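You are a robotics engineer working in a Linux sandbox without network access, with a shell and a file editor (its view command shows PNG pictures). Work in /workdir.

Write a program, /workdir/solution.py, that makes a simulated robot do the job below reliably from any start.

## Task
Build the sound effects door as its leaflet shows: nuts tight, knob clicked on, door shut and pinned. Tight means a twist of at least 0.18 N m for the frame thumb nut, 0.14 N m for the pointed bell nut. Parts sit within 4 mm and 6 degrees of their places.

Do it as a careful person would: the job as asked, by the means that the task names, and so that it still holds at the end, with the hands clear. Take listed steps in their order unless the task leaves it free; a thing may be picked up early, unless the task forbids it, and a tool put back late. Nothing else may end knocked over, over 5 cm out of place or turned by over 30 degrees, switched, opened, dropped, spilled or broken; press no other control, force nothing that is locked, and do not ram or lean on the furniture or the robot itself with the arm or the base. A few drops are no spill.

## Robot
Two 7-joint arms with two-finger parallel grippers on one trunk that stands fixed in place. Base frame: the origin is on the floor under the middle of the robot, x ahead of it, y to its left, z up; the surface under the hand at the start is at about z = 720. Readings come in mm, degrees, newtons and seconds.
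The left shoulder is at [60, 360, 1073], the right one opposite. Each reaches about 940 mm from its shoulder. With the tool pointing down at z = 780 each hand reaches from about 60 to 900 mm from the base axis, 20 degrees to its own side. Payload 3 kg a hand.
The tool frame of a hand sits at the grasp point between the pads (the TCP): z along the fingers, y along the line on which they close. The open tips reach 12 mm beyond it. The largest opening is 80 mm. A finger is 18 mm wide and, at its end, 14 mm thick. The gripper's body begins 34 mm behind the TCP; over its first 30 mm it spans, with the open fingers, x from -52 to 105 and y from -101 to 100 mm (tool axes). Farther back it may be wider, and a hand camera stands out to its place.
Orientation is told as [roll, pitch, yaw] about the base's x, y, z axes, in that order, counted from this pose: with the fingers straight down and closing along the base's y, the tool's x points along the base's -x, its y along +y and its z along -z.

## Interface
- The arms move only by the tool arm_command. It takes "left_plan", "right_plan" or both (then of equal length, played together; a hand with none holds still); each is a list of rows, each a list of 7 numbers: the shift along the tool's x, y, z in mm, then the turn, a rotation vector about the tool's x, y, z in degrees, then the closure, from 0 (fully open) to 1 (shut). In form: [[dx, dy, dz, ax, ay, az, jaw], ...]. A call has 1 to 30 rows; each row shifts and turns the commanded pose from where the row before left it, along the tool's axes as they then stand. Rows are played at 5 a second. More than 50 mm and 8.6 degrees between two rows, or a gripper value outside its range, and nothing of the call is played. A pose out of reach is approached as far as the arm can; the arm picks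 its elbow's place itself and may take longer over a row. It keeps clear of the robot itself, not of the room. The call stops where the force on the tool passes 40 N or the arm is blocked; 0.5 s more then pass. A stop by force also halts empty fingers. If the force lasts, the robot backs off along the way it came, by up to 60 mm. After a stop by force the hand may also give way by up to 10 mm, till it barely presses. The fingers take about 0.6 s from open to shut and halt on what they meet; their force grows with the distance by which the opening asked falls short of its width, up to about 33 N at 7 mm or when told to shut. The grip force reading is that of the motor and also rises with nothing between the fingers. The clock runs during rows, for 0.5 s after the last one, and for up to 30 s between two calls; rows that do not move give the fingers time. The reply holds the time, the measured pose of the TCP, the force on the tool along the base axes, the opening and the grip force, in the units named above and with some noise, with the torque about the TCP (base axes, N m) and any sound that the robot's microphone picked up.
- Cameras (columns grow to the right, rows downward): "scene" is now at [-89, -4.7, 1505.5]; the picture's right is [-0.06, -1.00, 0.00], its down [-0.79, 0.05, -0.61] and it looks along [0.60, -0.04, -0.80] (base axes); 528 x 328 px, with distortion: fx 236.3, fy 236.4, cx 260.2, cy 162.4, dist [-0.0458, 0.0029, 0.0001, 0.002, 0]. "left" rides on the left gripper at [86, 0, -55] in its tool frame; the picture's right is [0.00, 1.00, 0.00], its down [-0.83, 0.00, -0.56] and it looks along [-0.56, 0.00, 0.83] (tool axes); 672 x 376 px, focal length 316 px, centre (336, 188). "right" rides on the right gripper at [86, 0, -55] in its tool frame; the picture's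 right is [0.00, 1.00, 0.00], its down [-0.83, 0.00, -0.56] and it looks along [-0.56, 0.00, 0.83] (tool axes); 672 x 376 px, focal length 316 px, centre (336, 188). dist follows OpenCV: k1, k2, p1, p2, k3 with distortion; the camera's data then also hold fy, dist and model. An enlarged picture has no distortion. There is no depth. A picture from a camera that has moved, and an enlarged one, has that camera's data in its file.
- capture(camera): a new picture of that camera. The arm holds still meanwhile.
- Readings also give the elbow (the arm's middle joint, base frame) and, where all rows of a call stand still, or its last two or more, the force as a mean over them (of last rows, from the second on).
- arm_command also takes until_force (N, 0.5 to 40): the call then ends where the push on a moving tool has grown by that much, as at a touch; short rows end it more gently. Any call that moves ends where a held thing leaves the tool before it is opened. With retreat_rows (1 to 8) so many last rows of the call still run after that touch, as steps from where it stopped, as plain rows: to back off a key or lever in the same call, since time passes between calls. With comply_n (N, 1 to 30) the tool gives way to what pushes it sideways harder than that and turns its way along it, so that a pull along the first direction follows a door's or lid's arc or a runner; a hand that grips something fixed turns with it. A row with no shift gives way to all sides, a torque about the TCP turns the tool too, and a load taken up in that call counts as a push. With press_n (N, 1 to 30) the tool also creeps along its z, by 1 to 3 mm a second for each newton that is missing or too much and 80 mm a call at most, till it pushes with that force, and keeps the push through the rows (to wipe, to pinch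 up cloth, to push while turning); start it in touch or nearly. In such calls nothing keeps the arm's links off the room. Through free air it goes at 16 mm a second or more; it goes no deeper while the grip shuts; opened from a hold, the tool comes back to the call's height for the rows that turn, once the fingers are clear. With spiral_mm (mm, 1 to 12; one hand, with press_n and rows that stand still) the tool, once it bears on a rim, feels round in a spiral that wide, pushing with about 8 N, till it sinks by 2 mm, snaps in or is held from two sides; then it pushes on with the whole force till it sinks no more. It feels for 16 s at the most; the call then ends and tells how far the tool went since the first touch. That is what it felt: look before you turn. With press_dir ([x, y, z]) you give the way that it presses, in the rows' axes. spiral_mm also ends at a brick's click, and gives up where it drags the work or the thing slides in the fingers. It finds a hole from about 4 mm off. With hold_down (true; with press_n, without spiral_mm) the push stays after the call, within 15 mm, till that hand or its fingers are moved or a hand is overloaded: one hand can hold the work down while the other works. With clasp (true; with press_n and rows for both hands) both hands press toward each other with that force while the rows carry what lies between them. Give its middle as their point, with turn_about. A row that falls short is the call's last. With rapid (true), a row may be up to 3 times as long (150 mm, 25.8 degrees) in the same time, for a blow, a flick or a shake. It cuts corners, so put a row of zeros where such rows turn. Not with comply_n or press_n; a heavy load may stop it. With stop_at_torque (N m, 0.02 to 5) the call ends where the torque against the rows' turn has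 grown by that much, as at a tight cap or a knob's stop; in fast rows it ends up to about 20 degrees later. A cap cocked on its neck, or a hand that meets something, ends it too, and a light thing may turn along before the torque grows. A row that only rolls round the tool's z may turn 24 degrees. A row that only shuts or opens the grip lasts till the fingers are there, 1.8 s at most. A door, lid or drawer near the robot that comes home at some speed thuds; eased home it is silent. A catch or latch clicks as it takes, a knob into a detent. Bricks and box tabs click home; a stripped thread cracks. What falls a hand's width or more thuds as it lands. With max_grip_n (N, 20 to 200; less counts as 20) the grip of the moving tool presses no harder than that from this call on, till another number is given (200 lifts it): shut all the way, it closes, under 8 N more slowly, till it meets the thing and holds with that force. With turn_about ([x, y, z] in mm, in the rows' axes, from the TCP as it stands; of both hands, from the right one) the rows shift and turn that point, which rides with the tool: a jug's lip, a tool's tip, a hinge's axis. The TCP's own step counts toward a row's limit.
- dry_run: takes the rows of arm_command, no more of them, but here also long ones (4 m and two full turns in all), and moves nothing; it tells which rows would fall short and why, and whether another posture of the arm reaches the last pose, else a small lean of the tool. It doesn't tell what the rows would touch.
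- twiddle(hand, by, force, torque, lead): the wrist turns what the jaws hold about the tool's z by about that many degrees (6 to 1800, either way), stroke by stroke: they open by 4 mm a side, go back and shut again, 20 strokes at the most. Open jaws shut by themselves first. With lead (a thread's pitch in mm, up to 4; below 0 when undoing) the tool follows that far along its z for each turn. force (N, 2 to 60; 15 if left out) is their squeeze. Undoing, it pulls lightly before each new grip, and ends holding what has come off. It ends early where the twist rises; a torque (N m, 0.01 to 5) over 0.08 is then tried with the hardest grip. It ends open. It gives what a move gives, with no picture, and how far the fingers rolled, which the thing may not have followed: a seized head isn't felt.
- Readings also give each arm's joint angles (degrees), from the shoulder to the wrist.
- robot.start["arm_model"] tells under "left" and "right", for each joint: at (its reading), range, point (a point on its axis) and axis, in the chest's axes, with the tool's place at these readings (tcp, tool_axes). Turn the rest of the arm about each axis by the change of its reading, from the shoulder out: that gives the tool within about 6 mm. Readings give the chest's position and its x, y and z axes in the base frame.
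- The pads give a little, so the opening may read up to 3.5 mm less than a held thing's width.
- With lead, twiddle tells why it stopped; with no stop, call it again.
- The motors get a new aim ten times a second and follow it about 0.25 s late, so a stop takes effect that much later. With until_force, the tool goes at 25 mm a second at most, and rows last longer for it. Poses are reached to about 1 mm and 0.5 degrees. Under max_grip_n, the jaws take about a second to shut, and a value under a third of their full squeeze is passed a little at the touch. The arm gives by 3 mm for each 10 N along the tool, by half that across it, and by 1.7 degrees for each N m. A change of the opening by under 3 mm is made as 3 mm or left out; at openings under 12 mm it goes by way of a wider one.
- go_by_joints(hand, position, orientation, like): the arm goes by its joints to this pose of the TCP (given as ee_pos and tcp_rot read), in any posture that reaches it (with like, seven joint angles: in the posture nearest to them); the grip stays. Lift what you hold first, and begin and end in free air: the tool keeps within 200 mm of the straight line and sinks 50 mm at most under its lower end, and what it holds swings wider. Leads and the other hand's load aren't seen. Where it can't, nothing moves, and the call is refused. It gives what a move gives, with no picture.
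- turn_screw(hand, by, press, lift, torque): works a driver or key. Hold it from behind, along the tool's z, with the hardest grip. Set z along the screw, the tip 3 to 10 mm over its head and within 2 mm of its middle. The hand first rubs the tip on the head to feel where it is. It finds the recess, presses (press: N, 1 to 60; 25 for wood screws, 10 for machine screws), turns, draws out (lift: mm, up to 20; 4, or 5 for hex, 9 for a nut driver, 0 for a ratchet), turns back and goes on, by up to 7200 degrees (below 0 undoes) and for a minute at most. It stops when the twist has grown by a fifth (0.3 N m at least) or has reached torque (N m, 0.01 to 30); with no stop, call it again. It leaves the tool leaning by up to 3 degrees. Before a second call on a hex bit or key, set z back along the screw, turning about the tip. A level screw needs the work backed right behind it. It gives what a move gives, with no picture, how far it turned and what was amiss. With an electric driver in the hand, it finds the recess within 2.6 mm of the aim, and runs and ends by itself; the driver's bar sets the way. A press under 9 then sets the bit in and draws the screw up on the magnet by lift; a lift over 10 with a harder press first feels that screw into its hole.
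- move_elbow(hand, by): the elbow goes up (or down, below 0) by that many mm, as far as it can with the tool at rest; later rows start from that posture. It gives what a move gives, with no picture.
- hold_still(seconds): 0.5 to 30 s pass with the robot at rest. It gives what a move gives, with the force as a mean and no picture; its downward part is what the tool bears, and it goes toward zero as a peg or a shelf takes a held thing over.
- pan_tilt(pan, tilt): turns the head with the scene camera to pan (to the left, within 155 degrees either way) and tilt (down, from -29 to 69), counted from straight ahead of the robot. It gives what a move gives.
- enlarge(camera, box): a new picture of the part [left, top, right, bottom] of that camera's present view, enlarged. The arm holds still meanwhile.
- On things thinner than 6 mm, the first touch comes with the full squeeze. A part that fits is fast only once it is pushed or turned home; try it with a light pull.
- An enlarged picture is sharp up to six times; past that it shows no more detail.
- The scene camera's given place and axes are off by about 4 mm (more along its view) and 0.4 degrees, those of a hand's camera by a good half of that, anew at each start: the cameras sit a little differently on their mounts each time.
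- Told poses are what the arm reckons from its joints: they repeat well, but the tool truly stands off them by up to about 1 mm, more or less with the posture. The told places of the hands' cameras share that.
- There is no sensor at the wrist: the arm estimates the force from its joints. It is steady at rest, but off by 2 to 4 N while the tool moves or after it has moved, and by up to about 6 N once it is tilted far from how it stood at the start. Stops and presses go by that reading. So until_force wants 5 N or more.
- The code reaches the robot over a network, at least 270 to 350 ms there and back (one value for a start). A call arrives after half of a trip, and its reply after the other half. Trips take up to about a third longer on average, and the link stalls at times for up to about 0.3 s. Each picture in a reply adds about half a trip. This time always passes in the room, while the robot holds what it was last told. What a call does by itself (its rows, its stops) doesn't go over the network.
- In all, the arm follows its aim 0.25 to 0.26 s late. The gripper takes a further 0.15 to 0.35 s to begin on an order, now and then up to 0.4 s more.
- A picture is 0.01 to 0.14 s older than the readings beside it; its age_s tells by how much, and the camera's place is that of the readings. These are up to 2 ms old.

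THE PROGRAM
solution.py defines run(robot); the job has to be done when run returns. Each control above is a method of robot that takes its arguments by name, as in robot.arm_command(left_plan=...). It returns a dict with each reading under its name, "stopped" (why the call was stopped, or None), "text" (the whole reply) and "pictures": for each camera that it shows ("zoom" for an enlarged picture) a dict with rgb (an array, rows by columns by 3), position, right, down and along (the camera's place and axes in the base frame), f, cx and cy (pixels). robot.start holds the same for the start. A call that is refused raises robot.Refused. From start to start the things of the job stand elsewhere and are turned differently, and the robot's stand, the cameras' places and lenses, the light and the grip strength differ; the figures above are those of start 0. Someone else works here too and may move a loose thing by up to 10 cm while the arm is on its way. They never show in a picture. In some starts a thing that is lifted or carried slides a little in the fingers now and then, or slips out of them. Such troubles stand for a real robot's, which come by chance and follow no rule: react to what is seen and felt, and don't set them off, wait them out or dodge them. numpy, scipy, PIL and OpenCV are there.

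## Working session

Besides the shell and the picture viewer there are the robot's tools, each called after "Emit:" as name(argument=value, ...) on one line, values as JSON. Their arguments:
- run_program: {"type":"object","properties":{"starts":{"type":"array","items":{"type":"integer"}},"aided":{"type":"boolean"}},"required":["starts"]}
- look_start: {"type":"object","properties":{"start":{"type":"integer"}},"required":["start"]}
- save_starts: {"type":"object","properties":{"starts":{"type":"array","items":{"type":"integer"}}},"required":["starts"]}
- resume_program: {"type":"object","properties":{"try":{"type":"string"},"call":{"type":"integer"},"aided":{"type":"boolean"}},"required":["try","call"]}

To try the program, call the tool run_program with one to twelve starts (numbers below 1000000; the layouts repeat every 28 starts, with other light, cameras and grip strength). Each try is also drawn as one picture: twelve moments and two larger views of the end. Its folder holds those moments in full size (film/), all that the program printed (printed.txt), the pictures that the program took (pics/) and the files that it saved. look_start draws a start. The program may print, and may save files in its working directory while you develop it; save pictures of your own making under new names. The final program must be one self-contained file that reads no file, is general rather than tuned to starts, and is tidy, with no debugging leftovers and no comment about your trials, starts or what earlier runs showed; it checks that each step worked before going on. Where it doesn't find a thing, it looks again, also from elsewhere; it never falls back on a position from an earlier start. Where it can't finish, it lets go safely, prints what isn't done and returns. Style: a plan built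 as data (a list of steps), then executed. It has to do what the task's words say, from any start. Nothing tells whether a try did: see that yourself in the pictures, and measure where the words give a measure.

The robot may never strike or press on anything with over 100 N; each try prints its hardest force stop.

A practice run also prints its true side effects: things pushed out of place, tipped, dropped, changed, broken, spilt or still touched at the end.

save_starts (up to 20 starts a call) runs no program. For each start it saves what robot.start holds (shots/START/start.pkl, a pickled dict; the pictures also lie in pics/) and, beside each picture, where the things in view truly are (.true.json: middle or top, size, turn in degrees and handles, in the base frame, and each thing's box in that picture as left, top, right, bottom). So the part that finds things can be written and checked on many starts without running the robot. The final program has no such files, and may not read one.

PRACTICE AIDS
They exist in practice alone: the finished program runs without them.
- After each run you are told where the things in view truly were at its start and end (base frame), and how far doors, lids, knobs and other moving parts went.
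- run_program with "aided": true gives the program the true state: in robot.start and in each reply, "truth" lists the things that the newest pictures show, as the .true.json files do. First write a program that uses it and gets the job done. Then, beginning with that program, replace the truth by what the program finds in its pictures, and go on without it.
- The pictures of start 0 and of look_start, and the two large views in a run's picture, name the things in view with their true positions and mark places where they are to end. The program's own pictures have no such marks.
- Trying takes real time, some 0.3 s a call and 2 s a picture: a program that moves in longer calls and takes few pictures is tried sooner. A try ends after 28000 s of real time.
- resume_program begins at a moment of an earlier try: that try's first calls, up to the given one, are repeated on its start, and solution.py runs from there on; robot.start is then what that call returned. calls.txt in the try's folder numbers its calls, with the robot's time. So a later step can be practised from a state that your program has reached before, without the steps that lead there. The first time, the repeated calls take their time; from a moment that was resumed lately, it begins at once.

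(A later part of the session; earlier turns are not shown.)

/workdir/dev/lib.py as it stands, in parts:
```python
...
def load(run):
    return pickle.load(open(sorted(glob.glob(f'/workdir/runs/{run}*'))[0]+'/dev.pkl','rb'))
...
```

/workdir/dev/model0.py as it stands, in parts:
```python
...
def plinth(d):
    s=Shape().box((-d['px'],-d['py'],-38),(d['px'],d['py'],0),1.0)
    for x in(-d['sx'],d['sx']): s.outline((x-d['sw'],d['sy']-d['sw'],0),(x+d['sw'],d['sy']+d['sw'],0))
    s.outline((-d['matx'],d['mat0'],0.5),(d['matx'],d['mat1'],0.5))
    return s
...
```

Emit:
run_program(starts=[211,212,213,214,215,216,217,219,220,221,222,223])

```text
start 211: the program ran to its end; ended at 1635 s after 515 calls; force stops 0; side effects: none; picture: runs/077_start211/film.png
truly, at the start (base frame, mm): door plinth middle [680.0, 40.0, 740.0], turned -135.0 degrees; hinge post middle [760.0, 192.0, 741.0], turned -135.0 degrees; latch post middle [481.0, -120.0, 745.0], turned -152.0 degrees; small door middle [625.0, -225.0, 806.0], turned -142.0 degrees; lintel middle [543.0, -56.0, 746.0], turned -43.0 degrees; bell dome middle [777.0, 265.0, 729.0], turned -38.0 degrees; locking pin middle [537.0, 52.0, 727.0], turned -8.0 degrees; china door knob middle [552.0, 185.0, 733.0], turned -153.0 degrees; frame thumb nut middle [494.0, 105.0, 727.0], turned 137.0 degrees; frame thumb nut middle [631.0, 229.0, 727.0], turned 142.0 degrees; pointed bell nut middle [610.0, 155.0, 731.0], turned 158.0 degrees; slotted door rest middle [633.0, -233.0, 732.0], turned -142.0 degrees; pin block middle [824.0, 11.0, 735.0], turned -135.0 degrees
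truly, at the end (base frame, mm): door plinth middle [681.0, 40.0, 740.0], turned -135.0 degrees; hinge post middle [737.0, 82.0, 842.0], turned -135.0 degrees; latch post middle [638.0, -9.0, 842.0], turned -135.0 degrees; small door middle [676.0, 41.0, 842.0], turned -136.0 degrees; lintel middle [692.0, 29.0, 952.0], turned 45.0 degrees; bell dome middle [692.0, 28.0, 957.0], turned 1.0 degrees; locking pin middle [625.0, 3.0, 859.0], turned -138.0 degrees; china door knob middle [649.0, 30.0, 821.0], turned -136.0 degrees; frame thumb nut middle [642.0, -20.0, 951.0], turned -152.0 degrees; frame thumb nut middle [741.0, 77.0, 950.0], turned -170.0 degrees; pointed bell nut middle [692.0, 29.0, 978.0], turned 138.0 degrees
The door is built, shut and pinned.

start 212: the program ran to its end; ended at 1757 s after 574 calls; force stops 0; side effects: none; picture: runs/077_start212/film.png
truly, at the start (base frame, mm): door plinth middle [631.0, 137.0, 740.0], turned 38.0 degrees; hinge post middle [745.0, 288.0, 741.0], turned -131.0 degrees; latch post middle [429.0, -8.0, 745.0], turned -152.0 degrees; small door middle [584.0, -98.0, 806.0], turned -118.0 degrees; lintel middle [491.0, 53.0, 746.0], turned -45.0 degrees; bell dome middle [718.0, 17.0, 729.0], turned -32.0 degrees; locking pin middle [711.0, 399.0, 727.0], turned 58.0 degrees; china door knob middle [879.0, 197.0, 733.0], turned 66.0 degrees; frame thumb nut middle [573.0, 230.0, 727.0], turned 34.0 degrees; frame thumb nut middle [578.0, 352.0, 727.0], turned -37.0 degrees; pointed bell nut middle [539.0, 307.0, 731.0], turned 4.0 degrees; slotted door rest middle [594.0, -102.0, 732.0], turned -118.0 degrees; door leaflet middle [857.0, -105.0, 853.0], turned -143.0 degrees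; pin block middle [788.0, 117.0, 735.0], turned -135.0 degrees
truly, at the end (base frame, mm): door plinth middle [631.0, 136.0, 740.0], turned 38.0 degrees; hinge post middle [570.0, 100.0, 842.0], turned 39.0 degrees; latch post middle [678.0, 181.0, 842.0], turned 38.0 degrees; small door middle [635.0, 135.0, 842.0], turned 38.0 degrees; lintel middle [620.0, 149.0, 951.0], turned 39.0 degrees; bell dome middle [620.0, 149.0, 957.0], turned -140.0 degrees; frame thumb nut middle [675.0, 192.0, 950.0], turned 131.0 degrees; frame thumb nut middle [566.0, 105.0, 950.0], turned -55.0 degrees; pointed bell nut middle [620.0, 149.0, 978.0], turned -26.0 degrees
The door is built, shut and pinned.

start 213: the program ran to its end; ended at 1845 s after 607 calls; force stops 0; side effects: none; picture: runs/077_start213/film.png
truly, at the start (base frame, mm): door plinth middle [641.0, 94.0, 740.0], turned -131.0 degrees; hinge post middle [713.0, 267.0, 741.0], turned -145.0 degrees; latch post middle [422.0, -37.0, 745.0], turned -133.0 degrees; small door middle [543.0, -165.0, 806.0], turned -128.0 degrees; lintel middle [438.0, 41.0, 746.0], turned 138.0 degrees; bell dome middle [854.0, 141.0, 729.0], turned -7.0 degrees; locking pin middle [686.0, -117.0, 727.0], turned 162.0 degrees; china door knob middle [588.0, 247.0, 733.0], turned 135.0 degrees; frame thumb nut middle [530.0, 179.0, 727.0], turned -153.0 degrees; frame thumb nut middle [807.0, 292.0, 727.0], turned 174.0 degrees; pointed bell nut middle [714.0, -49.0, 731.0], turned -126.0 degrees; slotted door rest middle [553.0, -171.0, 732.0], turned -128.0 degrees; door leaflet middle [907.0, -119.0, 853.0], turned -129.0 degrees; pin block middle [788.0, 46.0, 735.0], turned -135.0 degrees
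truly, at the end (base frame, mm): door plinth middle [641.0, 94.0, 740.0], turned -131.0 degrees; hinge post middle [693.0, 141.0, 842.0], turned -131.0 degrees; latch post middle [602.0, 42.0, 841.0], turned -131.0 degrees; small door middle [637.0, 95.0, 842.0], turned -132.0 degrees; lintel middle [653.0, 84.0, 951.0], turned -130.0 degrees; bell dome middle [653.0, 84.0, 957.0], turned -168.0 degrees; locking pin middle [588.0, 53.0, 859.0], turned -164.0 degrees; china door knob middle [610.0, 81.0, 821.0], turned 48.0 degrees; frame thumb nut middle [698.0, 137.0, 950.0], turned -107.0 degrees; frame thumb nut middle [607.0, 31.0, 950.0], turned -114.0 degrees; pointed bell nut middle [653.0, 84.0, 978.0], turned -140.0 degrees
The door is built, shut and pinned.

start 214: the program ran to its end; ended at 1629 s after 514 calls; force stops 0; side effects: none; picture: runs/077_start214/film.png
truly, at the start (base frame, mm): door plinth middle [625.0, 142.0, 740.0], turned -123.0 degrees; hinge post middle [757.0, 246.0, 741.0], turned -139.0 degrees; latch post middle [429.0, -2.0, 745.0], turned -135.0 degrees; small door middle [559.0, -107.0, 806.0], turned -144.0 degrees; lintel middle [470.0, 53.0, 746.0], turned -49.0 degrees; bell dome middle [865.0, 364.0, 729.0], turned -57.0 degrees; locking pin middle [452.0, 160.0, 727.0], turned -20.0 degrees; china door knob middle [726.0, 362.0, 733.0], turned 86.0 degrees; frame thumb nut middle [453.0, 231.0, 727.0], turned -61.0 degrees; frame thumb nut middle [667.0, -55.0, 727.0], turned 117.0 degrees; pointed bell nut middle [617.0, 392.0, 731.0], turned -125.0 degrees; slotted door rest middle [567.0, -115.0, 732.0], turned -144.0 degrees; door leaflet middle [821.0, -152.0, 853.0], turned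 -135.0 degrees
truly, at the end (base frame, mm): door plinth middle [625.0, 142.0, 740.0], turned -123.0 degrees; hinge post middle [671.0, 195.0, 842.0], turned -123.0 degrees; latch post middle [594.0, 85.0, 841.0], turned -124.0 degrees; small door middle [621.0, 143.0, 842.0], turned -124.0 degrees; lintel middle [640.0, 133.0, 951.0], turned 57.0 degrees; bell dome middle [639.0, 133.0, 957.0], turned -117.0 degrees; locking pin middle [578.0, 94.0, 859.0], turned 54.0 degrees; china door knob middle [596.0, 125.0, 821.0], turned 56.0 degrees; frame thumb nut middle [677.0, 192.0, 950.0], turned 2.0 degrees; frame thumb nut middle [600.0, 75.0, 950.0], turned 74.0 degrees; pointed bell nut middle [640.0, 133.0, 978.0], turned 167.0 degrees
The door is built, shut and pinned.

start 215: the program ran to its end; ended at 1859 s after 609 calls; force stops 0; side effects: none; picture: runs/077_start215/film.png
truly, at the start (base frame, mm): door plinth middle [660.0, 119.0, 740.0], turned -130.0 degrees; hinge post middle [810.0, 209.0, 741.0], turned -138.0 degrees; latch post middle [452.0, -36.0, 745.0], turned -126.0 degrees; small door middle [590.0, -134.0, 806.0], turned -132.0 degrees; lintel middle [532.0, 26.0, 746.0], turned -48.0 degrees; bell dome middle [772.0, 37.0, 729.0], turned -127.0 degrees; locking pin middle [702.0, -11.0, 727.0], turned -71.0 degrees; china door knob middle [927.0, 265.0, 733.0], turned -109.0 degrees; frame thumb nut middle [537.0, 214.0, 727.0], turned 38.0 degrees; frame thumb nut middle [693.0, 305.0, 727.0], turned -150.0 degrees; pointed bell nut middle [737.0, -55.0, 731.0], turned 114.0 degrees; slotted door rest middle [599.0, -140.0, 732.0], turned -132.0 degrees
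truly, at the end (base frame, mm): door plinth middle [661.0, 117.0, 740.0], turned -130.0 degrees; hinge post middle [713.0, 165.0, 842.0], turned -130.0 degrees; latch post middle [623.0, 63.0, 841.0], turned -130.0 degrees; small door middle [657.0, 118.0, 842.0], turned -130.0 degrees; lintel middle [674.0, 106.0, 951.0], turned 51.0 degrees; bell dome middle [673.0, 106.0, 957.0], turned 43.0 degrees; locking pin middle [609.0, 74.0, 859.0], turned -138.0 degrees; china door knob middle [630.0, 103.0, 821.0], turned -130.0 degrees; frame thumb nut middle [629.0, 53.0, 950.0], turned 101.0 degrees; frame thumb nut middle [718.0, 160.0, 950.0], turned -63.0 degrees; pointed bell nut middle [674.0, 106.0, 978.0], turned -19.0 degrees
truly, parts that move: brown master mailer left inner wall turns from 90 (shut) to 0 (open) degrees: 0 at the start, 0 to 0 on the way, 0 at the end
The door is built, shut and pinned.

start 216: the program ran to its end; ended at 1615 s after 515 calls; force stops 0; side effects: none; picture: runs/077_start216/film.png
truly, at the start (base frame, mm): door plinth middle [633.0, -2.0, 740.0], turned -132.0 degrees; hinge post middle [779.0, 99.0, 741.0], turned -125.0 degrees; latch post middle [457.0, -150.0, 745.0], turned -134.0 degrees; small door middle [609.0, -263.0, 806.0], turned -149.0 degrees; lintel middle [520.0, -123.0, 746.0], turned -46.0 degrees; bell dome middle [824.0, 244.0, 729.0], turned 8.0 degrees; locking pin middle [534.0, 163.0, 727.0], turned -77.0 degrees; china door knob middle [641.0, 201.0, 733.0], turned -90.0 degrees; frame thumb nut middle [327.0, -40.0, 727.0], turned 93.0 degrees; frame thumb nut middle [544.0, 97.0, 727.0], turned 169.0 degrees; pointed bell nut middle [417.0, 10.0, 731.0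], turned 51.0 degrees; slotted door rest middle [616.0, -272.0, 732.0], turned -149.0 degrees; pin block middle [788.0, -25.0, 735.0], turned -135.0 degrees
truly, at the end (base frame, mm): door plinth middle [633.0, -2.0, 740.0], turned -132.0 degrees; hinge post middle [687.0, 43.0, 842.0], turned -132.0 degrees; latch post middle [593.0, -54.0, 841.0], turned -133.0 degrees; small door middle [629.0, -1.0, 842.0], turned -133.0 degrees; lintel middle [646.0, -13.0, 951.0], turned -132.0 degrees; bell dome middle [646.0, -12.0, 957.0], turned 57.0 degrees; china door knob middle [602.0, -15.0, 821.0], turned -133.0 degrees; frame thumb nut middle [598.0, -65.0, 950.0], turned 66.0 degrees; frame thumb nut middle [692.0, 39.0, 950.0], turned -142.0 degrees; pointed bell nut middle [646.0, -13.0, 978.0], turned 68.0 degrees
The door is built, shut and pinned.

start 217: the program ran to its end; ended at 1668 s after 521 calls; force stops 0; side effects: none; picture: runs/077_start217/film.png
truly, at the start (base frame, mm): door plinth middle [639.0, 163.0, 740.0], turned 123.0 degrees; hinge post middle [728.0, 369.0, 741.0], turned -132.0 degrees; latch post middle [403.0, 73.0, 745.0], turned -131.0 degrees; small door middle [554.0, -34.0, 806.0], turned -116.0 degrees; lintel middle [492.0, 124.0, 746.0], turned -49.0 degrees; bell dome middle [746.0, 249.0, 729.0], turned -151.0 degrees; locking pin middle [587.0, 351.0, 727.0], turned -147.0 degrees; china door knob middle [478.0, 317.0, 733.0], turned -92.0 degrees; frame thumb nut middle [567.0, 411.0, 727.0], turned 21.0 degrees; frame thumb nut middle [722.0, 510.0, 727.0], turned 176.0 degrees; pointed bell nut middle [630.0, 400.0, 731.0], turned -138.0 degrees; slotted door rest middle [565.0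, -37.0, 732.0], turned -116.0 degrees; door leaflet middle [903.0, 49.0, 853.0], turned -141.0 degrees; pin block middle [788.0, 187.0, 735.0], turned -135.0 degrees
truly, at the end (base frame, mm): door plinth middle [639.0, 163.0, 740.0], turned 123.0 degrees; hinge post middle [669.0, 100.0, 842.0], turned 123.0 degrees; latch post middle [598.0, 215.0, 842.0], turned 123.0 degrees; small door middle [641.0, 167.0, 842.0], turned 123.0 degrees; lintel middle [626.0, 154.0, 951.0], turned -57.0 degrees; bell dome middle [627.0, 155.0, 957.0], turned -118.0 degrees; frame thumb nut middle [664.0, 96.0, 950.0], turned -55.0 degrees; frame thumb nut middle [587.0, 212.0, 951.0], turned 121.0 degrees; pointed bell nut middle [626.0, 154.0, 978.0], turned -171.0 degrees
The door is built, shut and pinned.

start 219: the program ran to its end; ended at 1706 s after 573 calls; force stops 0; side effects: none; picture: runs/077_start219/film.png
truly, at the start (base frame, mm): door plinth middle [634.0, 101.0, 740.0], turned -128.0 degrees; hinge post middle [784.0, 169.0, 741.0], turned -137.0 degrees; latch post middle [383.0, -42.0, 745.0], turned -118.0 degrees; small door middle [580.0, -136.0, 806.0], turned -143.0 degrees; lintel middle [487.0, -14.0, 746.0], turned -44.0 degrees; bell dome middle [892.0, 169.0, 729.0], turned 52.0 degrees; locking pin middle [670.0, -83.0, 727.0], turned -133.0 degrees; china door knob middle [606.0, 237.0, 733.0], turned -128.0 degrees; frame thumb nut middle [496.0, 173.0, 727.0], turned -136.0 degrees; frame thumb nut middle [445.0, 153.0, 727.0], turned -148.0 degrees; pointed bell nut middle [742.0, 28.0, 731.0], turned -104.0 degrees; slotted door rest middle [588.0, -144.0, 732.0], turned -143.0 degrees; door leaflet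 middle [830.0, -173.0, 853.0], turned -143.0 degrees; pin block middle [788.0, 46.0, 735.0], turned -135.0 degrees
truly, at the end (base frame, mm): door plinth middle [634.0, 101.0, 740.0], turned -128.0 degrees; hinge post middle [685.0, 150.0, 842.0], turned -128.0 degrees; latch post middle [598.0, 46.0, 842.0], turned -129.0 degrees; small door middle [630.0, 102.0, 842.0], turned -129.0 degrees; lintel middle [647.0, 91.0, 951.0], turned 52.0 degrees; bell dome middle [646.0, 91.0, 957.0], turned -12.0 degrees; locking pin middle [583.0, 57.0, 859.0], turned 54.0 degrees; china door knob middle [604.0, 86.0, 821.0], turned -129.0 degrees; frame thumb nut middle [603.0, 36.0, 950.0], turned -79.0 degrees; frame thumb nut middle [690.0, 145.0, 950.0], turned -119.0 degrees; pointed bell nut middle [647.0, 91.0, 978.0], turned -176.0 degrees
Trouble with the step 'put the dome on': the dome is not where it was.
The door is built, shut and pinned.

start 220: the program ran to its end; ended at 1929 s after 640 calls; force stops 0; side effects: none; picture: runs/077_start220/film.png
truly, at the start (base frame, mm): door plinth middle [591.0, 208.0, 740.0], turned -136.0 degrees; hinge post middle [668.0, 382.0, 741.0], turned -134.0 degrees; latch post middle [409.0, 53.0, 745.0], turned -136.0 degrees; small door middle [523.0, -80.0, 806.0], turned -149.0 degrees; lintel middle [436.0, 104.0, 746.0], turned -46.0 degrees; bell dome middle [616.0, 55.0, 729.0], turned -17.0 degrees; locking pin middle [817.0, 207.0, 727.0], turned -108.0 degrees; china door knob middle [885.0, 212.0, 733.0], turned 146.0 degrees; frame thumb nut middle [717.0, 418.0, 727.0], turned 42.0 degrees; frame thumb nut middle [735.0, 208.0, 727.0], turned 155.0 degrees; pointed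 bell nut middle [481.0, 310.0, 731.0], turned -50.0 degrees; door leaflet middle [823.0, -73.0, 853.0], turned -140.0 degrees; slotted door rest middle [530.0, -89.0, 732.0], turned -149.0 degrees; pin block middle [753.0, 152.0, 735.0], turned -135.0 degrees
truly, at the end (base frame, mm): door plinth middle [591.0, 207.0, 740.0], turned -136.0 degrees; hinge post middle [647.0, 249.0, 842.0], turned -136.0 degrees; latch post middle [547.0, 158.0, 841.0], turned -136.0 degrees; small door middle [587.0, 209.0, 842.0], turned -137.0 degrees; lintel middle [603.0, 196.0, 951.0], turned 44.0 degrees; bell dome middle [603.0, 196.0, 957.0], turned 118.0 degrees; locking pin middle [535.0, 171.0, 859.0], turned 61.0 degrees; china door knob middle [559.0, 197.0, 821.0], turned -137.0 degrees; frame thumb nut middle [552.0, 147.0, 950.0], turned 64.0 degrees; frame thumb nut middle [652.0, 245.0, 950.0], turned -122.0 degrees; pointed bell nut middle [603.0, 196.0, 978.0], turned -40.0 degrees
Trouble with the step 'tighten a thumb nut on the hinge post': the first nut is not where it was.
The door is built, shut and pinned.

start 221: the program ran to its end; ended at 1738 s after 556 calls; force stops 0; side effects: none; picture: runs/077_start221/film.png
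truly, at the start (base frame, mm): door plinth middle [649.0, 155.0, 740.0], turned -128.0 degrees; hinge post middle [724.0, 298.0, 741.0], turned -135.0 degrees; latch post middle [384.0, 19.0, 745.0], turned -125.0 degrees; small door middle [609.0, -62.0, 806.0], turned -128.0 degrees; lintel middle [496.0, 27.0, 746.0], turned -41.0 degrees; bell dome middle [541.0, 270.0, 729.0], turned 33.0 degrees; locking pin middle [761.0, 57.0, 727.0], turned 45.0 degrees; china door knob middle [837.0, 273.0, 733.0], turned 51.0 degrees; frame thumb nut middle [410.0, 196.0, 727.0], turned -58.0 degrees; frame thumb nut middle [547.0, 356.0, 727.0], turned -158.0 degrees; pointed bell nut middle [480.0, 175.0, 731.0], turned 52.0 degrees; slotted door rest middle [619.0, -68.0, 732.0], turned -128.0 degrees; pin block middle [788.0, 117.0, 735.0], turned -135.0 degrees
truly, at the end (base frame, mm): door plinth middle [650.0, 154.0, 740.0], turned -128.0 degrees; hinge post middle [699.0, 204.0, 842.0], turned -127.0 degrees; latch post middle [614.0, 99.0, 841.0], turned -128.0 degrees; small door middle [645.0, 155.0, 842.0], turned -128.0 degrees; lintel middle [662.0, 145.0, 951.0], turned 53.0 degrees; bell dome middle [662.0, 145.0, 957.0], turned 113.0 degrees; locking pin middle [599.0, 110.0, 859.0], turned 70.0 degrees; china door knob middle [619.0, 139.0, 821.0], turned -128.0 degrees; frame thumb nut middle [705.0, 200.0, 950.0], turned -3.0 degrees; frame thumb nut middle [620.0, 89.0, 950.0], turned -114.0 degrees; pointed bell nut middle [662.0, 145.0, 978.0], turned 46.0 degrees
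Trouble with the step 'stand the latch post in its socket': the latch post is not where it was.
The door is built, shut and pinned.

start 222: the program ran to its end; ended at 1844 s after 577 calls; force stops 0; side effects: none; picture: runs/077_start222/film.png
truly, at the start (base frame, mm): door plinth middle [616.0, -34.0, 740.0], turned -134.0 degrees; hinge post middle [688.0, 171.0, 741.0], turned -140.0 degrees; latch post middle [421.0, -212.0, 745.0], turned -143.0 degrees; small door middle [571.0, -309.0, 806.0], turned -140.0 degrees; lintel middle [459.0, -104.0, 746.0], turned -39.0 degrees; bell dome middle [712.0, -154.0, 729.0], turned 92.0 degrees; locking pin middle [563.0, -191.0, 727.0], turned 73.0 degrees; china door knob middle [450.0, -12.0, 733.0], turned -170.0 degrees; frame thumb nut middle [826.0, 56.0, 727.0], turned -68.0 degrees; frame thumb nut middle [583.0, 109.0, 727.0], turned 72.0 degrees; pointed bell nut middle [483.0, 26.0, 731.0], turned -156.0 degrees; slotted door rest middle [579.0, -316.0, 732.0], turned -140.0 degrees; door leaflet middle [872.0, -228.0, 853.0], turned -136.0 degrees; pin block middle [753.0, -60.0, 735.0], turned -135.0 degrees
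truly, at the end (base frame, mm): door plinth middle [616.0, -34.0, 740.0], turned -134.0 degrees; hinge post middle [671.0, 9.0, 842.0], turned -134.0 degrees; latch post middle [574.0, -85.0, 842.0], turned -135.0 degrees; small door middle [612.0, -33.0, 842.0], turned -135.0 degrees; lintel middle [628.0, -45.0, 951.0], turned -134.0 degrees; bell dome middle [628.0, -45.0, 957.0], turned -132.0 degrees; locking pin middle [561.0, -72.0, 859.0], turned 21.0 degrees; china door knob middle [585.0, -45.0, 821.0], turned 45.0 degrees; frame thumb nut middle [676.0, 5.0, 950.0], turned -13.0 degrees; frame thumb nut middle [579.0, -96.0, 950.0], turned 162.0 degrees; pointed bell nut middle [628.0, -45.0, 978.0], turned 174.0 degrees
Trouble with the step 'lay the lintel on the posts': the lintel is not where it was.
The door is built, shut and pinned.

start 223: the program ran to its end; ended at 1798 s after 572 calls; force stops 0; side effects: none; picture: runs/077_start223/film.png
truly, at the start (base frame, mm): door plinth middle [635.0, 56.0, 740.0], turned 135.0 degrees; hinge post middle [792.0, 242.0, 741.0], turned -143.0 degrees; latch post middle [448.0, -22.0, 745.0], turned -123.0 degrees; small door middle [601.0, -131.0, 806.0], turned -125.0 degrees; lintel middle [533.0, 13.0, 746.0], turned -40.0 degrees; bell dome middle [683.0, 219.0, 729.0], turned -19.0 degrees; locking pin middle [736.0, 184.0, 727.0], turned 128.0 degrees; china door knob middle [533.0, 197.0, 733.0], turned 146.0 degrees; frame thumb nut middle [906.0, 280.0, 727.0], turned -103.0 degrees; frame thumb nut middle [452.0, 123.0, 727.0], turned 57.0 degrees; pointed bell nut middle [654.0, 315.0, 731.0], turned 177.0 degrees; slotted door rest middle [611.0, -136.0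, 732.0], turned -125.0 degrees; pin block middle [824.0, 81.0, 735.0], turned -135.0 degrees
truly, at the end (base frame, mm): door plinth middle [635.0, 56.0, 740.0], turned 135.0 degrees; hinge post middle [678.0, 0.0, 842.0], turned 135.0 degrees; latch post middle [586.0, 99.0, 842.0], turned 134.0 degrees; small door middle [637.0, 60.0, 842.0], turned 134.0 degrees; lintel middle [624.0, 45.0, 952.0], turned 135.0 degrees; bell dome middle [624.0, 45.0, 957.0], turned 58.0 degrees; locking pin middle [598.0, 112.0, 859.0], turned -42.0 degrees; china door knob middle [625.0, 88.0, 821.0], turned 134.0 degrees; frame thumb nut middle [575.0, 95.0, 951.0], turned -163.0 degrees; frame thumb nut middle [674.0, -4.0, 950.0], turned 14.0 degrees; pointed bell nut middle [624.0, 45.0, 978.0], turned 136.0 degrees
Trouble with the step 'tighten a thumb nut on the latch post': the left hand has not got the second nut.
Trouble with the step 'tighten a thumb nut on the latch post': the second nut is not where it was.
The door is built, shut and pinned.
```

```bash
cd /workdir && cat dev/pincheck.py && for s in 212 216 217; do echo == $s; cat runs/077_start$s/printed.txt; ls runs/077_start$s/pics | grep png | tail -n 14 | tr '\n' ' '; echo; tail -n 14 runs/077_start$s/calls.txt | cut -c1-150; done
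```

```text
# python3 dev/pincheck.py RUN n x y : marks where a seated pin's head should be (true middle x, y, z=859) in picture n
import sys,json,glob,cv2,numpy as np
out=[]
run=sys.argv[1]; x,y=map(float,sys.argv[2:4])
for n in sys.argv[4:]:
    f=glob.glob(f'runs/{run}/pics/{int(n):03d}_*.png')[0]; J=json.load(open(f[:-4]+'.json')); im=cv2.imread(f)
    P=np.array([[x,y,859+z] for z in (21.5,-21.5)])-J['position']; R=np.array([J['right'],J['down'],J['along']]); L=P@R.T
    uv=L[:,:2]/L[:,2:]*J['f']+(J['cx'],J['cy']); c=uv.mean(0); k=6
    M=np.array([[k,0,280-k*c[0]],[0,k,280-k*c[1]]]); z=cv2.warpAffine(im,M,(560,560),flags=cv2.INTER_CUBIC)
    for u in uv: cv2.drawMarker(z,tuple(np.int32(M@[*u,1]).tolist()),(0,255,0),cv2.MARKER_CROSS,14,1)
    out.append(z[::-1,::-1])
cv2.imwrite('v/a.png',np.hstack(out))
== 212
The door is built, shut and pinned.
586_zoom.png 589_left.png 590_zoom.png 591_right.png 592_zoom.png 596_left.png 597_zoom.png 598_right.png 599_zoom.png 620_left.png 621_zoom.png 622_right.png 625_left.png 626_zoom.png 
561 1696.9 s arm_command
562 1718.9 s twiddle
563 1720.0 s arm_command
564 1732.6 s twiddle
565 1734.3 s arm_command
566 1738.2 s arm_command
567 1738.5 s capture
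568 1739.0 s enlarge
569 1739.5 s capture
570 1744.0 s arm_command
571 1746.0 s arm_command
572 1746.4 s capture
573 1746.9 s enlarge
574 1757.2 s arm_command
== 216
The door is built, shut and pinned.
526_zoom.png 529_right.png 530_zoom.png 531_left.png 532_zoom.png 535_right.png 536_zoom.png 537_left.png 538_zoom.png 559_right.png 560_zoom.png 561_left.png 565_right.png 566_zoom.png 
502 1565.2 s arm_command
503 1578.0 s twiddle
504 1579.0 s arm_command
505 1591.7 s twiddle
506 1592.9 s arm_command
507 1596.8 s arm_command
508 1597.1 s capture
509 1597.6 s enlarge
510 1598.1 s capture
511 1601.5 s arm_command
512 1603.6 s arm_command
513 1603.9 s capture
514 1604.4 s enlarge
515 1615.0 s arm_command
== 217
The door is built, shut and pinned.
535_zoom.png 539_left.png 540_zoom.png 541_right.png 542_zoom.png 545_left.png 546_zoom.png 547_right.png 548_zoom.png 567_left.png 568_zoom.png 569_right.png 572_left.png 573_zoom.png 
508 1580.2 s arm_command
509 1629.4 s twiddle
510 1630.5 s arm_command
511 1643.2 s twiddle
512 1644.4 s arm_command
513 1648.3 s arm_command
514 1648.7 s capture
515 1649.2 s enlarge
516 1649.7 s capture
517 1653.6 s arm_command
518 1656.1 s arm_command
519 1656.4 s capture
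520 1657.2 s enlarge
521 1667.5 s arm_command
```

View /workdir/runs/077_start212/film.png

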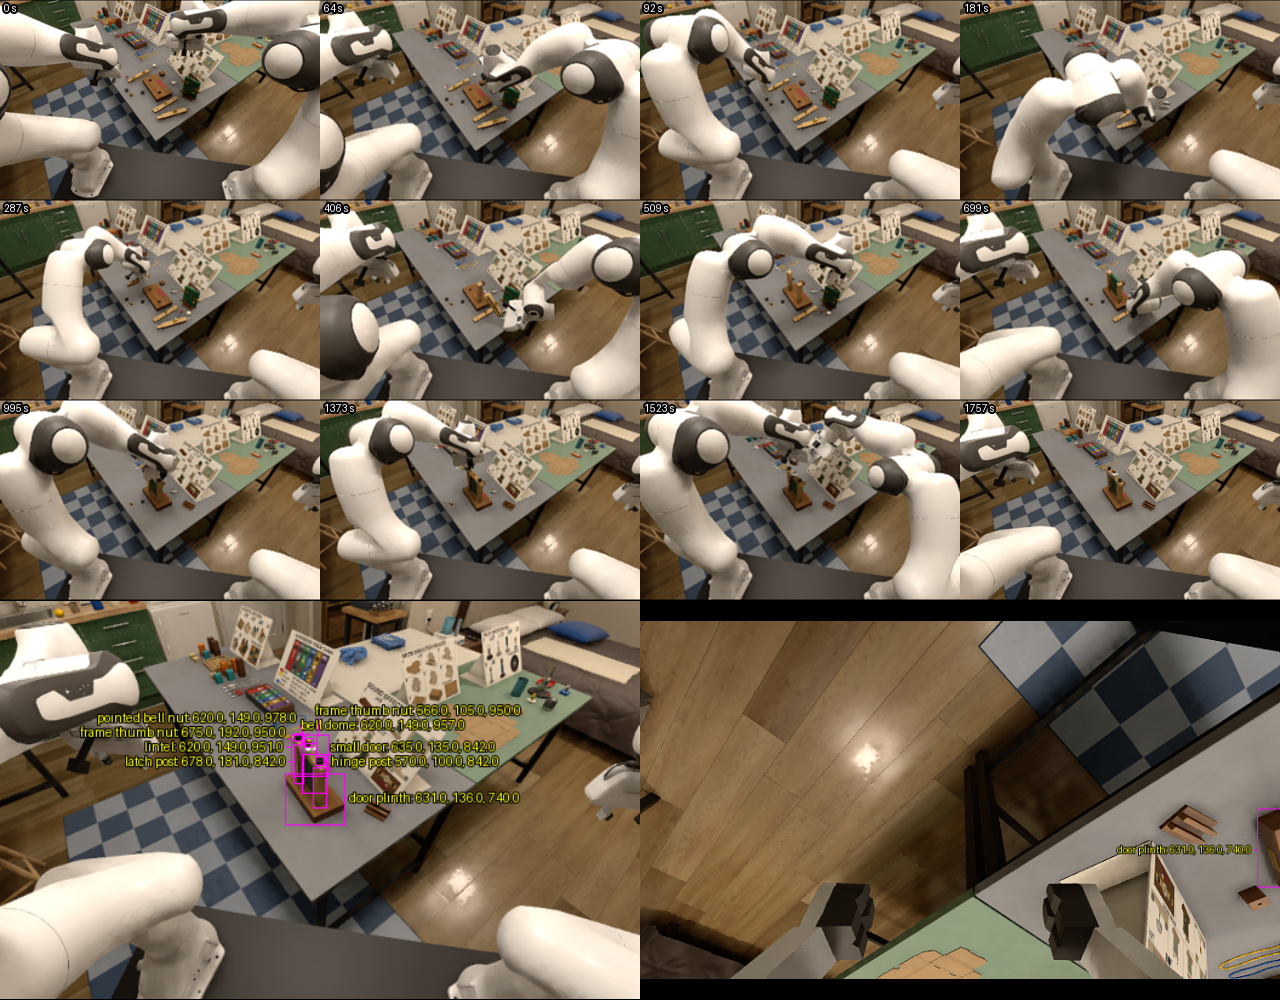

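```bash
cd /workdir && cat > dev/pinviews.py <<'EOF'
import sys,json,glob,numpy as np
run=sys.argv[1]; x,y=map(float,sys.argv[2:4])
for f in sorted(glob.glob(f'runs/{run}/pics/*.png'))[-60:]:
    J=json.load(open(f[:-4]+'.json')); L=np.array([J['right'],J['down'],J['along']])@(np.array([x,y,859])-J['position'])
    uv=L[:2]/L[2]*J['f']+(J['cx'],J['cy'])
    if 'zoom' not in f and L[2]>0 and 0<uv[0]<672 and 0<uv[1]<376: print(f.split('/')[-1], np.round(J['position']), uv.round(), round(L[2]))
EOF
python3 dev/pinviews.py 077_start212 691.1 166; echo; python3 dev/pinviews.py 077_start216 579 -41.9; echo; python3 dev/pinviews.py 077_start217 614.4 225.5; sed -n '/^PLAN/,/^]/p' solution.py
```

```text
487_left.png [ 611.  141. 1070.] [292. 111.] 218
489_right.png [ 458.  245. 1005.] [360. 295.] 270
493_left.png [ 609.  140. 1035.] [284. 137.] 191
495_right.png [ 458.  245. 1005.] [360. 295.] 270
520_left.png [ 754.  227. 1090.] [377. 108.] 237
540_right.png [ 672.  158. 1124.] [327. 111.] 258
546_right.png [ 670.  157. 1089.] [328. 108.] 224
552_left.png [ 392.  366. 1048.] [435. 158.] 386
557_right.png [ 671.  157. 1050.] [326. 101.] 185
559_left.png [ 392.  365. 1048.] [435. 158.] 386
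562_right.png [ 671.  158. 1050.] [325. 101.] 185
564_left.png [ 392.  366. 1048.] [435. 158.] 386
568_right.png [ 639.  153. 1116.] [327.  68.] 246
570_left.png [ 392.  366. 1048.] [435. 158.] 386
589_left.png [ 543.  182. 1092.] [382. 175.] 273
591_right.png [ 740.  -41. 1027.] [241.  20.] 231
596_left.png [ 539.  180. 1056.] [390. 197.] 246
598_right.png [ 740.  -41. 1027.] [241.  20.] 231
620_left.png [ 544.  186. 1113.] [385. 161.] 290
625_left.png [ 464.  240. 1173.] [375. 169.] 390

426_right.png [ 542. -131. 1033.] [385. 148.] 195
429_left.png [ 565.  139. 1055.] [464. 167.] 247
452_right.png [ 525. -111. 1089.] [377. 106.] 236
469_left.png [ 592.  -77. 1093.] [384.   7.] 204
471_right.png [ 742. -197. 1080.] [366. 330.] 287
475_left.png [ 588.  -76. 1055.] [392.  14.] 172
478_right.png [ 744. -198. 1078.] [363. 328.] 288
483_left.png [ 588.  -76. 1017.] [407.  27.] 141
485_right.png [ 744. -198. 1078.] [363. 328.] 287
488_left.png [ 588.  -76. 1016.] [405.  25.] 140
490_right.png [ 744. -198. 1078.] [363. 328.] 287
493_left.png [ 589.  -76. 1017.] [403.  24.] 141
495_right.png [ 744. -198. 1078.] [363. 328.] 287
498_left.png [ 589.  -77. 1016.] [407.  24.] 140
500_right.png [ 744. -198. 1078.] [363. 328.] 287
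503_left.png [ 589.  -76. 1017.] [406.  24.] 141
505_right.png [ 744. -198. 1078.] [363. 328.] 287
509_left.png [ 588.  -76. 1092.] [384.   7.] 203
511_right.png [ 744. -198. 1078.] [363. 328.] 287
529_right.png [ 590.  -78. 1091.] [383.  11.] 203
531_left.png [ 782.   97. 1129.] [317. 226.] 362
535_right.png [ 590.  -76. 1059.] [393.  21.] 177
537_left.png [ 782.   97. 1129.] [317. 226.] 362
565_right.png [ 491. -104. 1172.] [346.  66.] 309

440_right.png [ 615.   38. 1103.] [309. 259.] 299
461_left.png [ 540.  287. 1089.] [377. 115.] 241
477_left.png [ 628.  118. 1133.] [344. 319.] 272
479_right.png [ 777.  -10. 1029.] [382.  83.] 312
483_left.png [ 626.  116. 1099.] [347. 339.] 238
486_right.png [ 778.  -10. 1029.] [385.  83.] 312
489_right.png [ 560.  -60. 1029.] [284.  90.] 318
495_left.png [ 627.  117. 1059.] [349. 366.] 198
497_right.png [ 560.  -60. 1029.] [284.  90.] 318
500_left.png [ 626.  115. 1059.] [347. 368.] 199
502_right.png [ 560.  -60. 1029.] [284.  90.] 318
505_left.png [ 627.  117. 1059.] [349. 368.] 198
507_right.png [ 560.  -60. 1029.] [284.  90.] 318
510_left.png [ 626.  117. 1060.] [348. 368.] 199
512_right.png [ 560.  -60. 1029.] [284.  90.] 318
515_left.png [ 626.  117. 1060.] [350. 367.] 199
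517_right.png [ 560.  -60. 1029.] [284.  90.] 318
521_left.png [ 623.  160. 1121.] [347. 274.] 261
523_right.png [ 560.  -60. 1029.] [284.  90.] 318
539_left.png [ 579.  225. 1092.] [382.   9.] 203
541_right.png [ 618.  -71. 1026.] [277. 109.] 325
545_left.png [ 578.  224. 1057.] [387.  16.] 175
547_right.png [ 618.  -71. 1026.] [277. 109.] 325
567_left.png [ 587.  230. 1113.] [368.   3.] 219
572_left.png [ 470.  242. 1173.] [392.  91.] 326
PLAN = [
    post_step("hinge post", -SOCKET_X),
    post_step("latch post", SOCKET_X),
    Step("hang the door", "door", "hinge post", lambda cell: door_seat(cell, cell.ajar),
         20.2, (KNUCKLE, KNUCKLE + HINGE_SPACING * Z), Fitting.hang, lead_in=(0, -50, 0), **HINGED),
    Step("click the knob on", "knob", "door", on("door", SPINDLE), 9.3, drive=Fitting.click, tilt=60,
         lead_in=(0, -35, 0), backed=DOOR_BACK),
    Step("shut the door", "door", "hinge post", door_seat, drive=None, action=shut_door, **HINGED),
    Step("pin the door", "pin", "door", on("door", shift(HASP_EYE - PIN_SHANK * Z)), PIN_SHANK, drive=Fitting.bolt,
         tilt=90, lead_in=(0, 0, 20), drop=9, pivot=(0, 0, PIN_SHANK), play=(0.5, 0.5, 1.5, 3, 3, 0.01)),
    Step("lay the lintel on the posts", "lintel", "plinth", lintel_seat, STUD_TOP - POST_HEIGHT,
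         ((-SOCKET_X, 0, 0), (SOCKET_X, 0, 0)), tilt=20, slides=12, play=(1, 1, 1.5, 0.5, 0.5, 0.5)),
    nut_step("first nut", "hinge post"),
    nut_step("second nut", "latch post"),
    Step("put the dome on", "dome", "lintel", on("lintel", shift(0, 0, DOME_SEAT)), BELL_STUD_TOP - DOME_SEAT,
         drive=Fitting.centre, tilt=45, slides=10),
    Step("tighten the bell nut", "bell nut", "lintel", on("lintel", shift(0, 0, DOME_SEAT + DOME_HEIGHT)),
         BELL_STUD_TOP - DOME_SEAT - DOME_HEIGHT, drive=Fitting.screw, tilt=NUT_LEAN, torque=0.14),
    Step("have the dome centred under its nut", "dome", "lintel", on("lintel", shift(0, 0, DOME_SEAT)), drive=None,
         action=check_again, play=(6, 6, 1.5, 0.7, 0.7, 0.01)),
]
```

```bash
cd /workdir && python3 dev/pincheck.py 077_start212 691.1 166 520 521 591 && cp v/a.png v/p212.png; python3 dev/pincheck.py 077_start216 579 -41.9 452 453 565 && cp v/a.png v/p216.png; python3 dev/pincheck.py 077_start217 614.4 225.5 461 462 572 && cp v/a.png v/p217.png; python3 -c "
import cv2,numpy as np
cv2.imwrite('v/b.png',cv2.resize(np.vstack([cv2.imread(f'v/p{n}.png') for n in (212,216,217)]),None,fx=0.75,fy=0.75,interpolation=cv2.INTER_AREA))"; python3 dev/pics.py runs/077_start212 1 520 >/dev/null 2>&1; cat dev/pics.py
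```

```text
import sys,cv2,glob,numpy as np
d=sys.argv[1]; cols=int(sys.argv[2]); I=[]
for k in sys.argv[3:]:
    f=glob.glob(f'runs/{d}/pics/{int(k):03d}_*.png')[0]; im=cv2.imread(f)
    if 'scene' not in f: im=im[::-1,::-1].copy()
    im=cv2.resize(im,(560,313),interpolation=cv2.INTER_AREA); cv2.putText(im,f.split('/')[-1],(3,14),0,.5,(0,0,255),1); I.append(im)
while len(I)%cols: I.append(I[0]*0)
cv2.imwrite('v/a.png',np.vstack([np.hstack(I[i:i+cols]) for i in range(0,len(I),cols)]))
```

View /workdir/v/b.png

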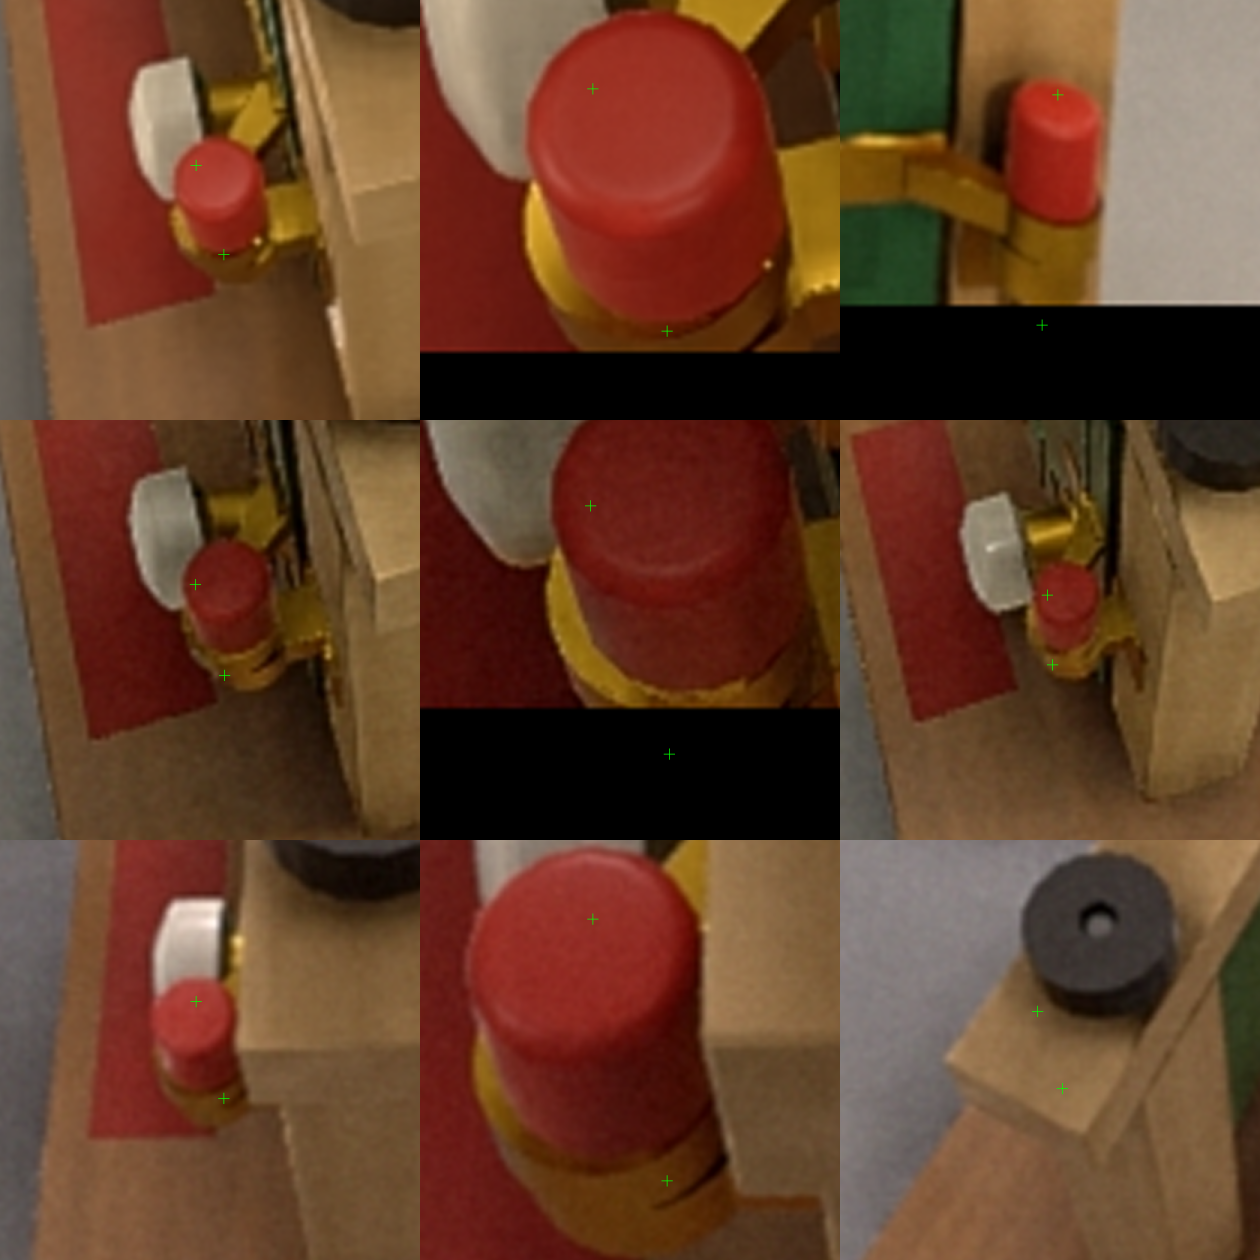

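```bash
cd /workdir && cmp solution.py sol_clean_n.py && echo same; grep -n -i "trial\|debug\|todo\|earlier run\|run 0\|start [0-9]\|truth\|pickle\|imwrite\|imread\|np.save\|np.load\|open(\|sleep" solution.py; grep -n "^import\|^from" solution.py; grep -n "print(" solution.py; ls runs/077_start223; sed -n '/    def screw/,/^    def [a-z_]*(self/p' solution.py | head -70
python3 - <<'EOF'
import numpy as np
# plinth(x,y,turn), then hinge, latch, door, lintel, dome, pin, knob, bell nut: true end values of run 077
D={211:[(681,40,-135),(737,82),(638,-9),(676,41),(692,29),(692,28),(625,3),(649,30),(692,29)],
212:[(631,136,38),(570,100),(678,181),(635,135),(620,149),(620,149),None,None,(620,149)],
213:[(641,94,-131),(693,141),(602,42),(637,95),(653,84),(653,84),(588,53),(610,81),(653,84)],
214:[(625,142,-123),(671,195),(594,85),(621,143),(640,133),(639,133),(578,94),(596,125),(640,133)],
215:[(661,117,-130),(713,165),(623,63),(657,118),(674,106),(673,106),(609,74),(630,103),(674,106)],
216:[(633,-2,-132),(687,43),(593,-54),(629,-1),(646,-13),(646,-12),None,(602,-15),(646,-13)],
217:[(639,163,123),(669,100),(598,215),(641,167),(626,154),(627,155),None,None,(626,154)],
219:[(634,101,-128),(685,150),(598,46),(630,102),(647,91),(646,91),(583,57),(604,86),(647,91)],
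220:[(591,207,-136),(647,249),(547,158),(587,209),(603,196),(603,196),(535,171),(559,197),(603,196)],
221:[(650,154,-128),(699,204),(614,99),(645,155),(662,145),(662,145),(599,110),(619,139),(662,145)],
222:[(616,-34,-134),(671,9),(574,-85),(612,-33),(628,-45),(628,-45),(561,-72),(585,-45),(628,-45)],
223:[(635,56,135),(678,0),(586,99),(637,60),(624,45),(624,45),(598,112),(625,88),(624,45)]}
A=[]
for s,(p,*r) in D.items():
    a=np.radians(p[2]);R=np.array([[np.cos(a),np.sin(a)],[-np.sin(a),np.cos(a)]])
    A.append([R@(np.array(q)-p[:2]) if q else [np.nan]*2 for q in r])
A=np.array(A,float);m=np.nanmedian(A,0)
for n,k,d in zip("hinge latch door lintel dome pin knob bellnut".split(),m,np.nanmax(np.linalg.norm(A-m,axis=2),0)):print(n,k.round(1),'largest scatter',round(d,1))
EOF
```

```text
same
6:import contextlib
7:import functools
8:import itertools
9:from dataclasses import dataclass
11:import cv2
12:import numpy as np
13:from scipy.sparse.csgraph import dijkstra
14:from scipy.spatial import cKDTree
15:from scipy.spatial.transform import Rotation
2970:            print(f"Trouble with the step '{step.title}': {trouble}.")
2980:            print(f"Trouble with finding the kit: {trouble}.")
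2996:            print(f"Trouble with clearing the hands: {trouble}.")
3010:        print(f"Stopping: {trouble}.")
3013:    print(f"Not done: {'; '.join(left)}." if left else "The door is built, shut and pinned.")
calls.txt
film
film.png
pics
printed.txt
solution.py
    def screw(self):
        """Sets a nut on its stud and turns it tight."""
        self.enter(2, 6)
        if self.height() > self.step.depth - 2.5:
            raise Trouble(f"the {self.part.name} does not go onto its stud")
        if self.height() < 3.5:
            self.part.in_doubt = True
            raise Trouble(f"the {self.part.name} meets no thread, so it may be upside down")
        self.part.fitted_by, self.arm.load = self.step, None
        self.tighten()

    def tighten(self):
hinge [-69.6   9.2] largest scatter 1.4
latch [65.5  5.1] largest scatter 1.6
door [ 1.9 -3.8] largest scatter 1.0
lintel [-0.4 16.3] largest scatter 1.3
dome [-0.2 16.3] largest scatter 1.8
pin [ 65.8 -13.1] largest scatter 1.1
knob [ 30.1 -15. ] largest scatter 0.8
bellnut [-0.4 16.3] largest scatter 1.3
```

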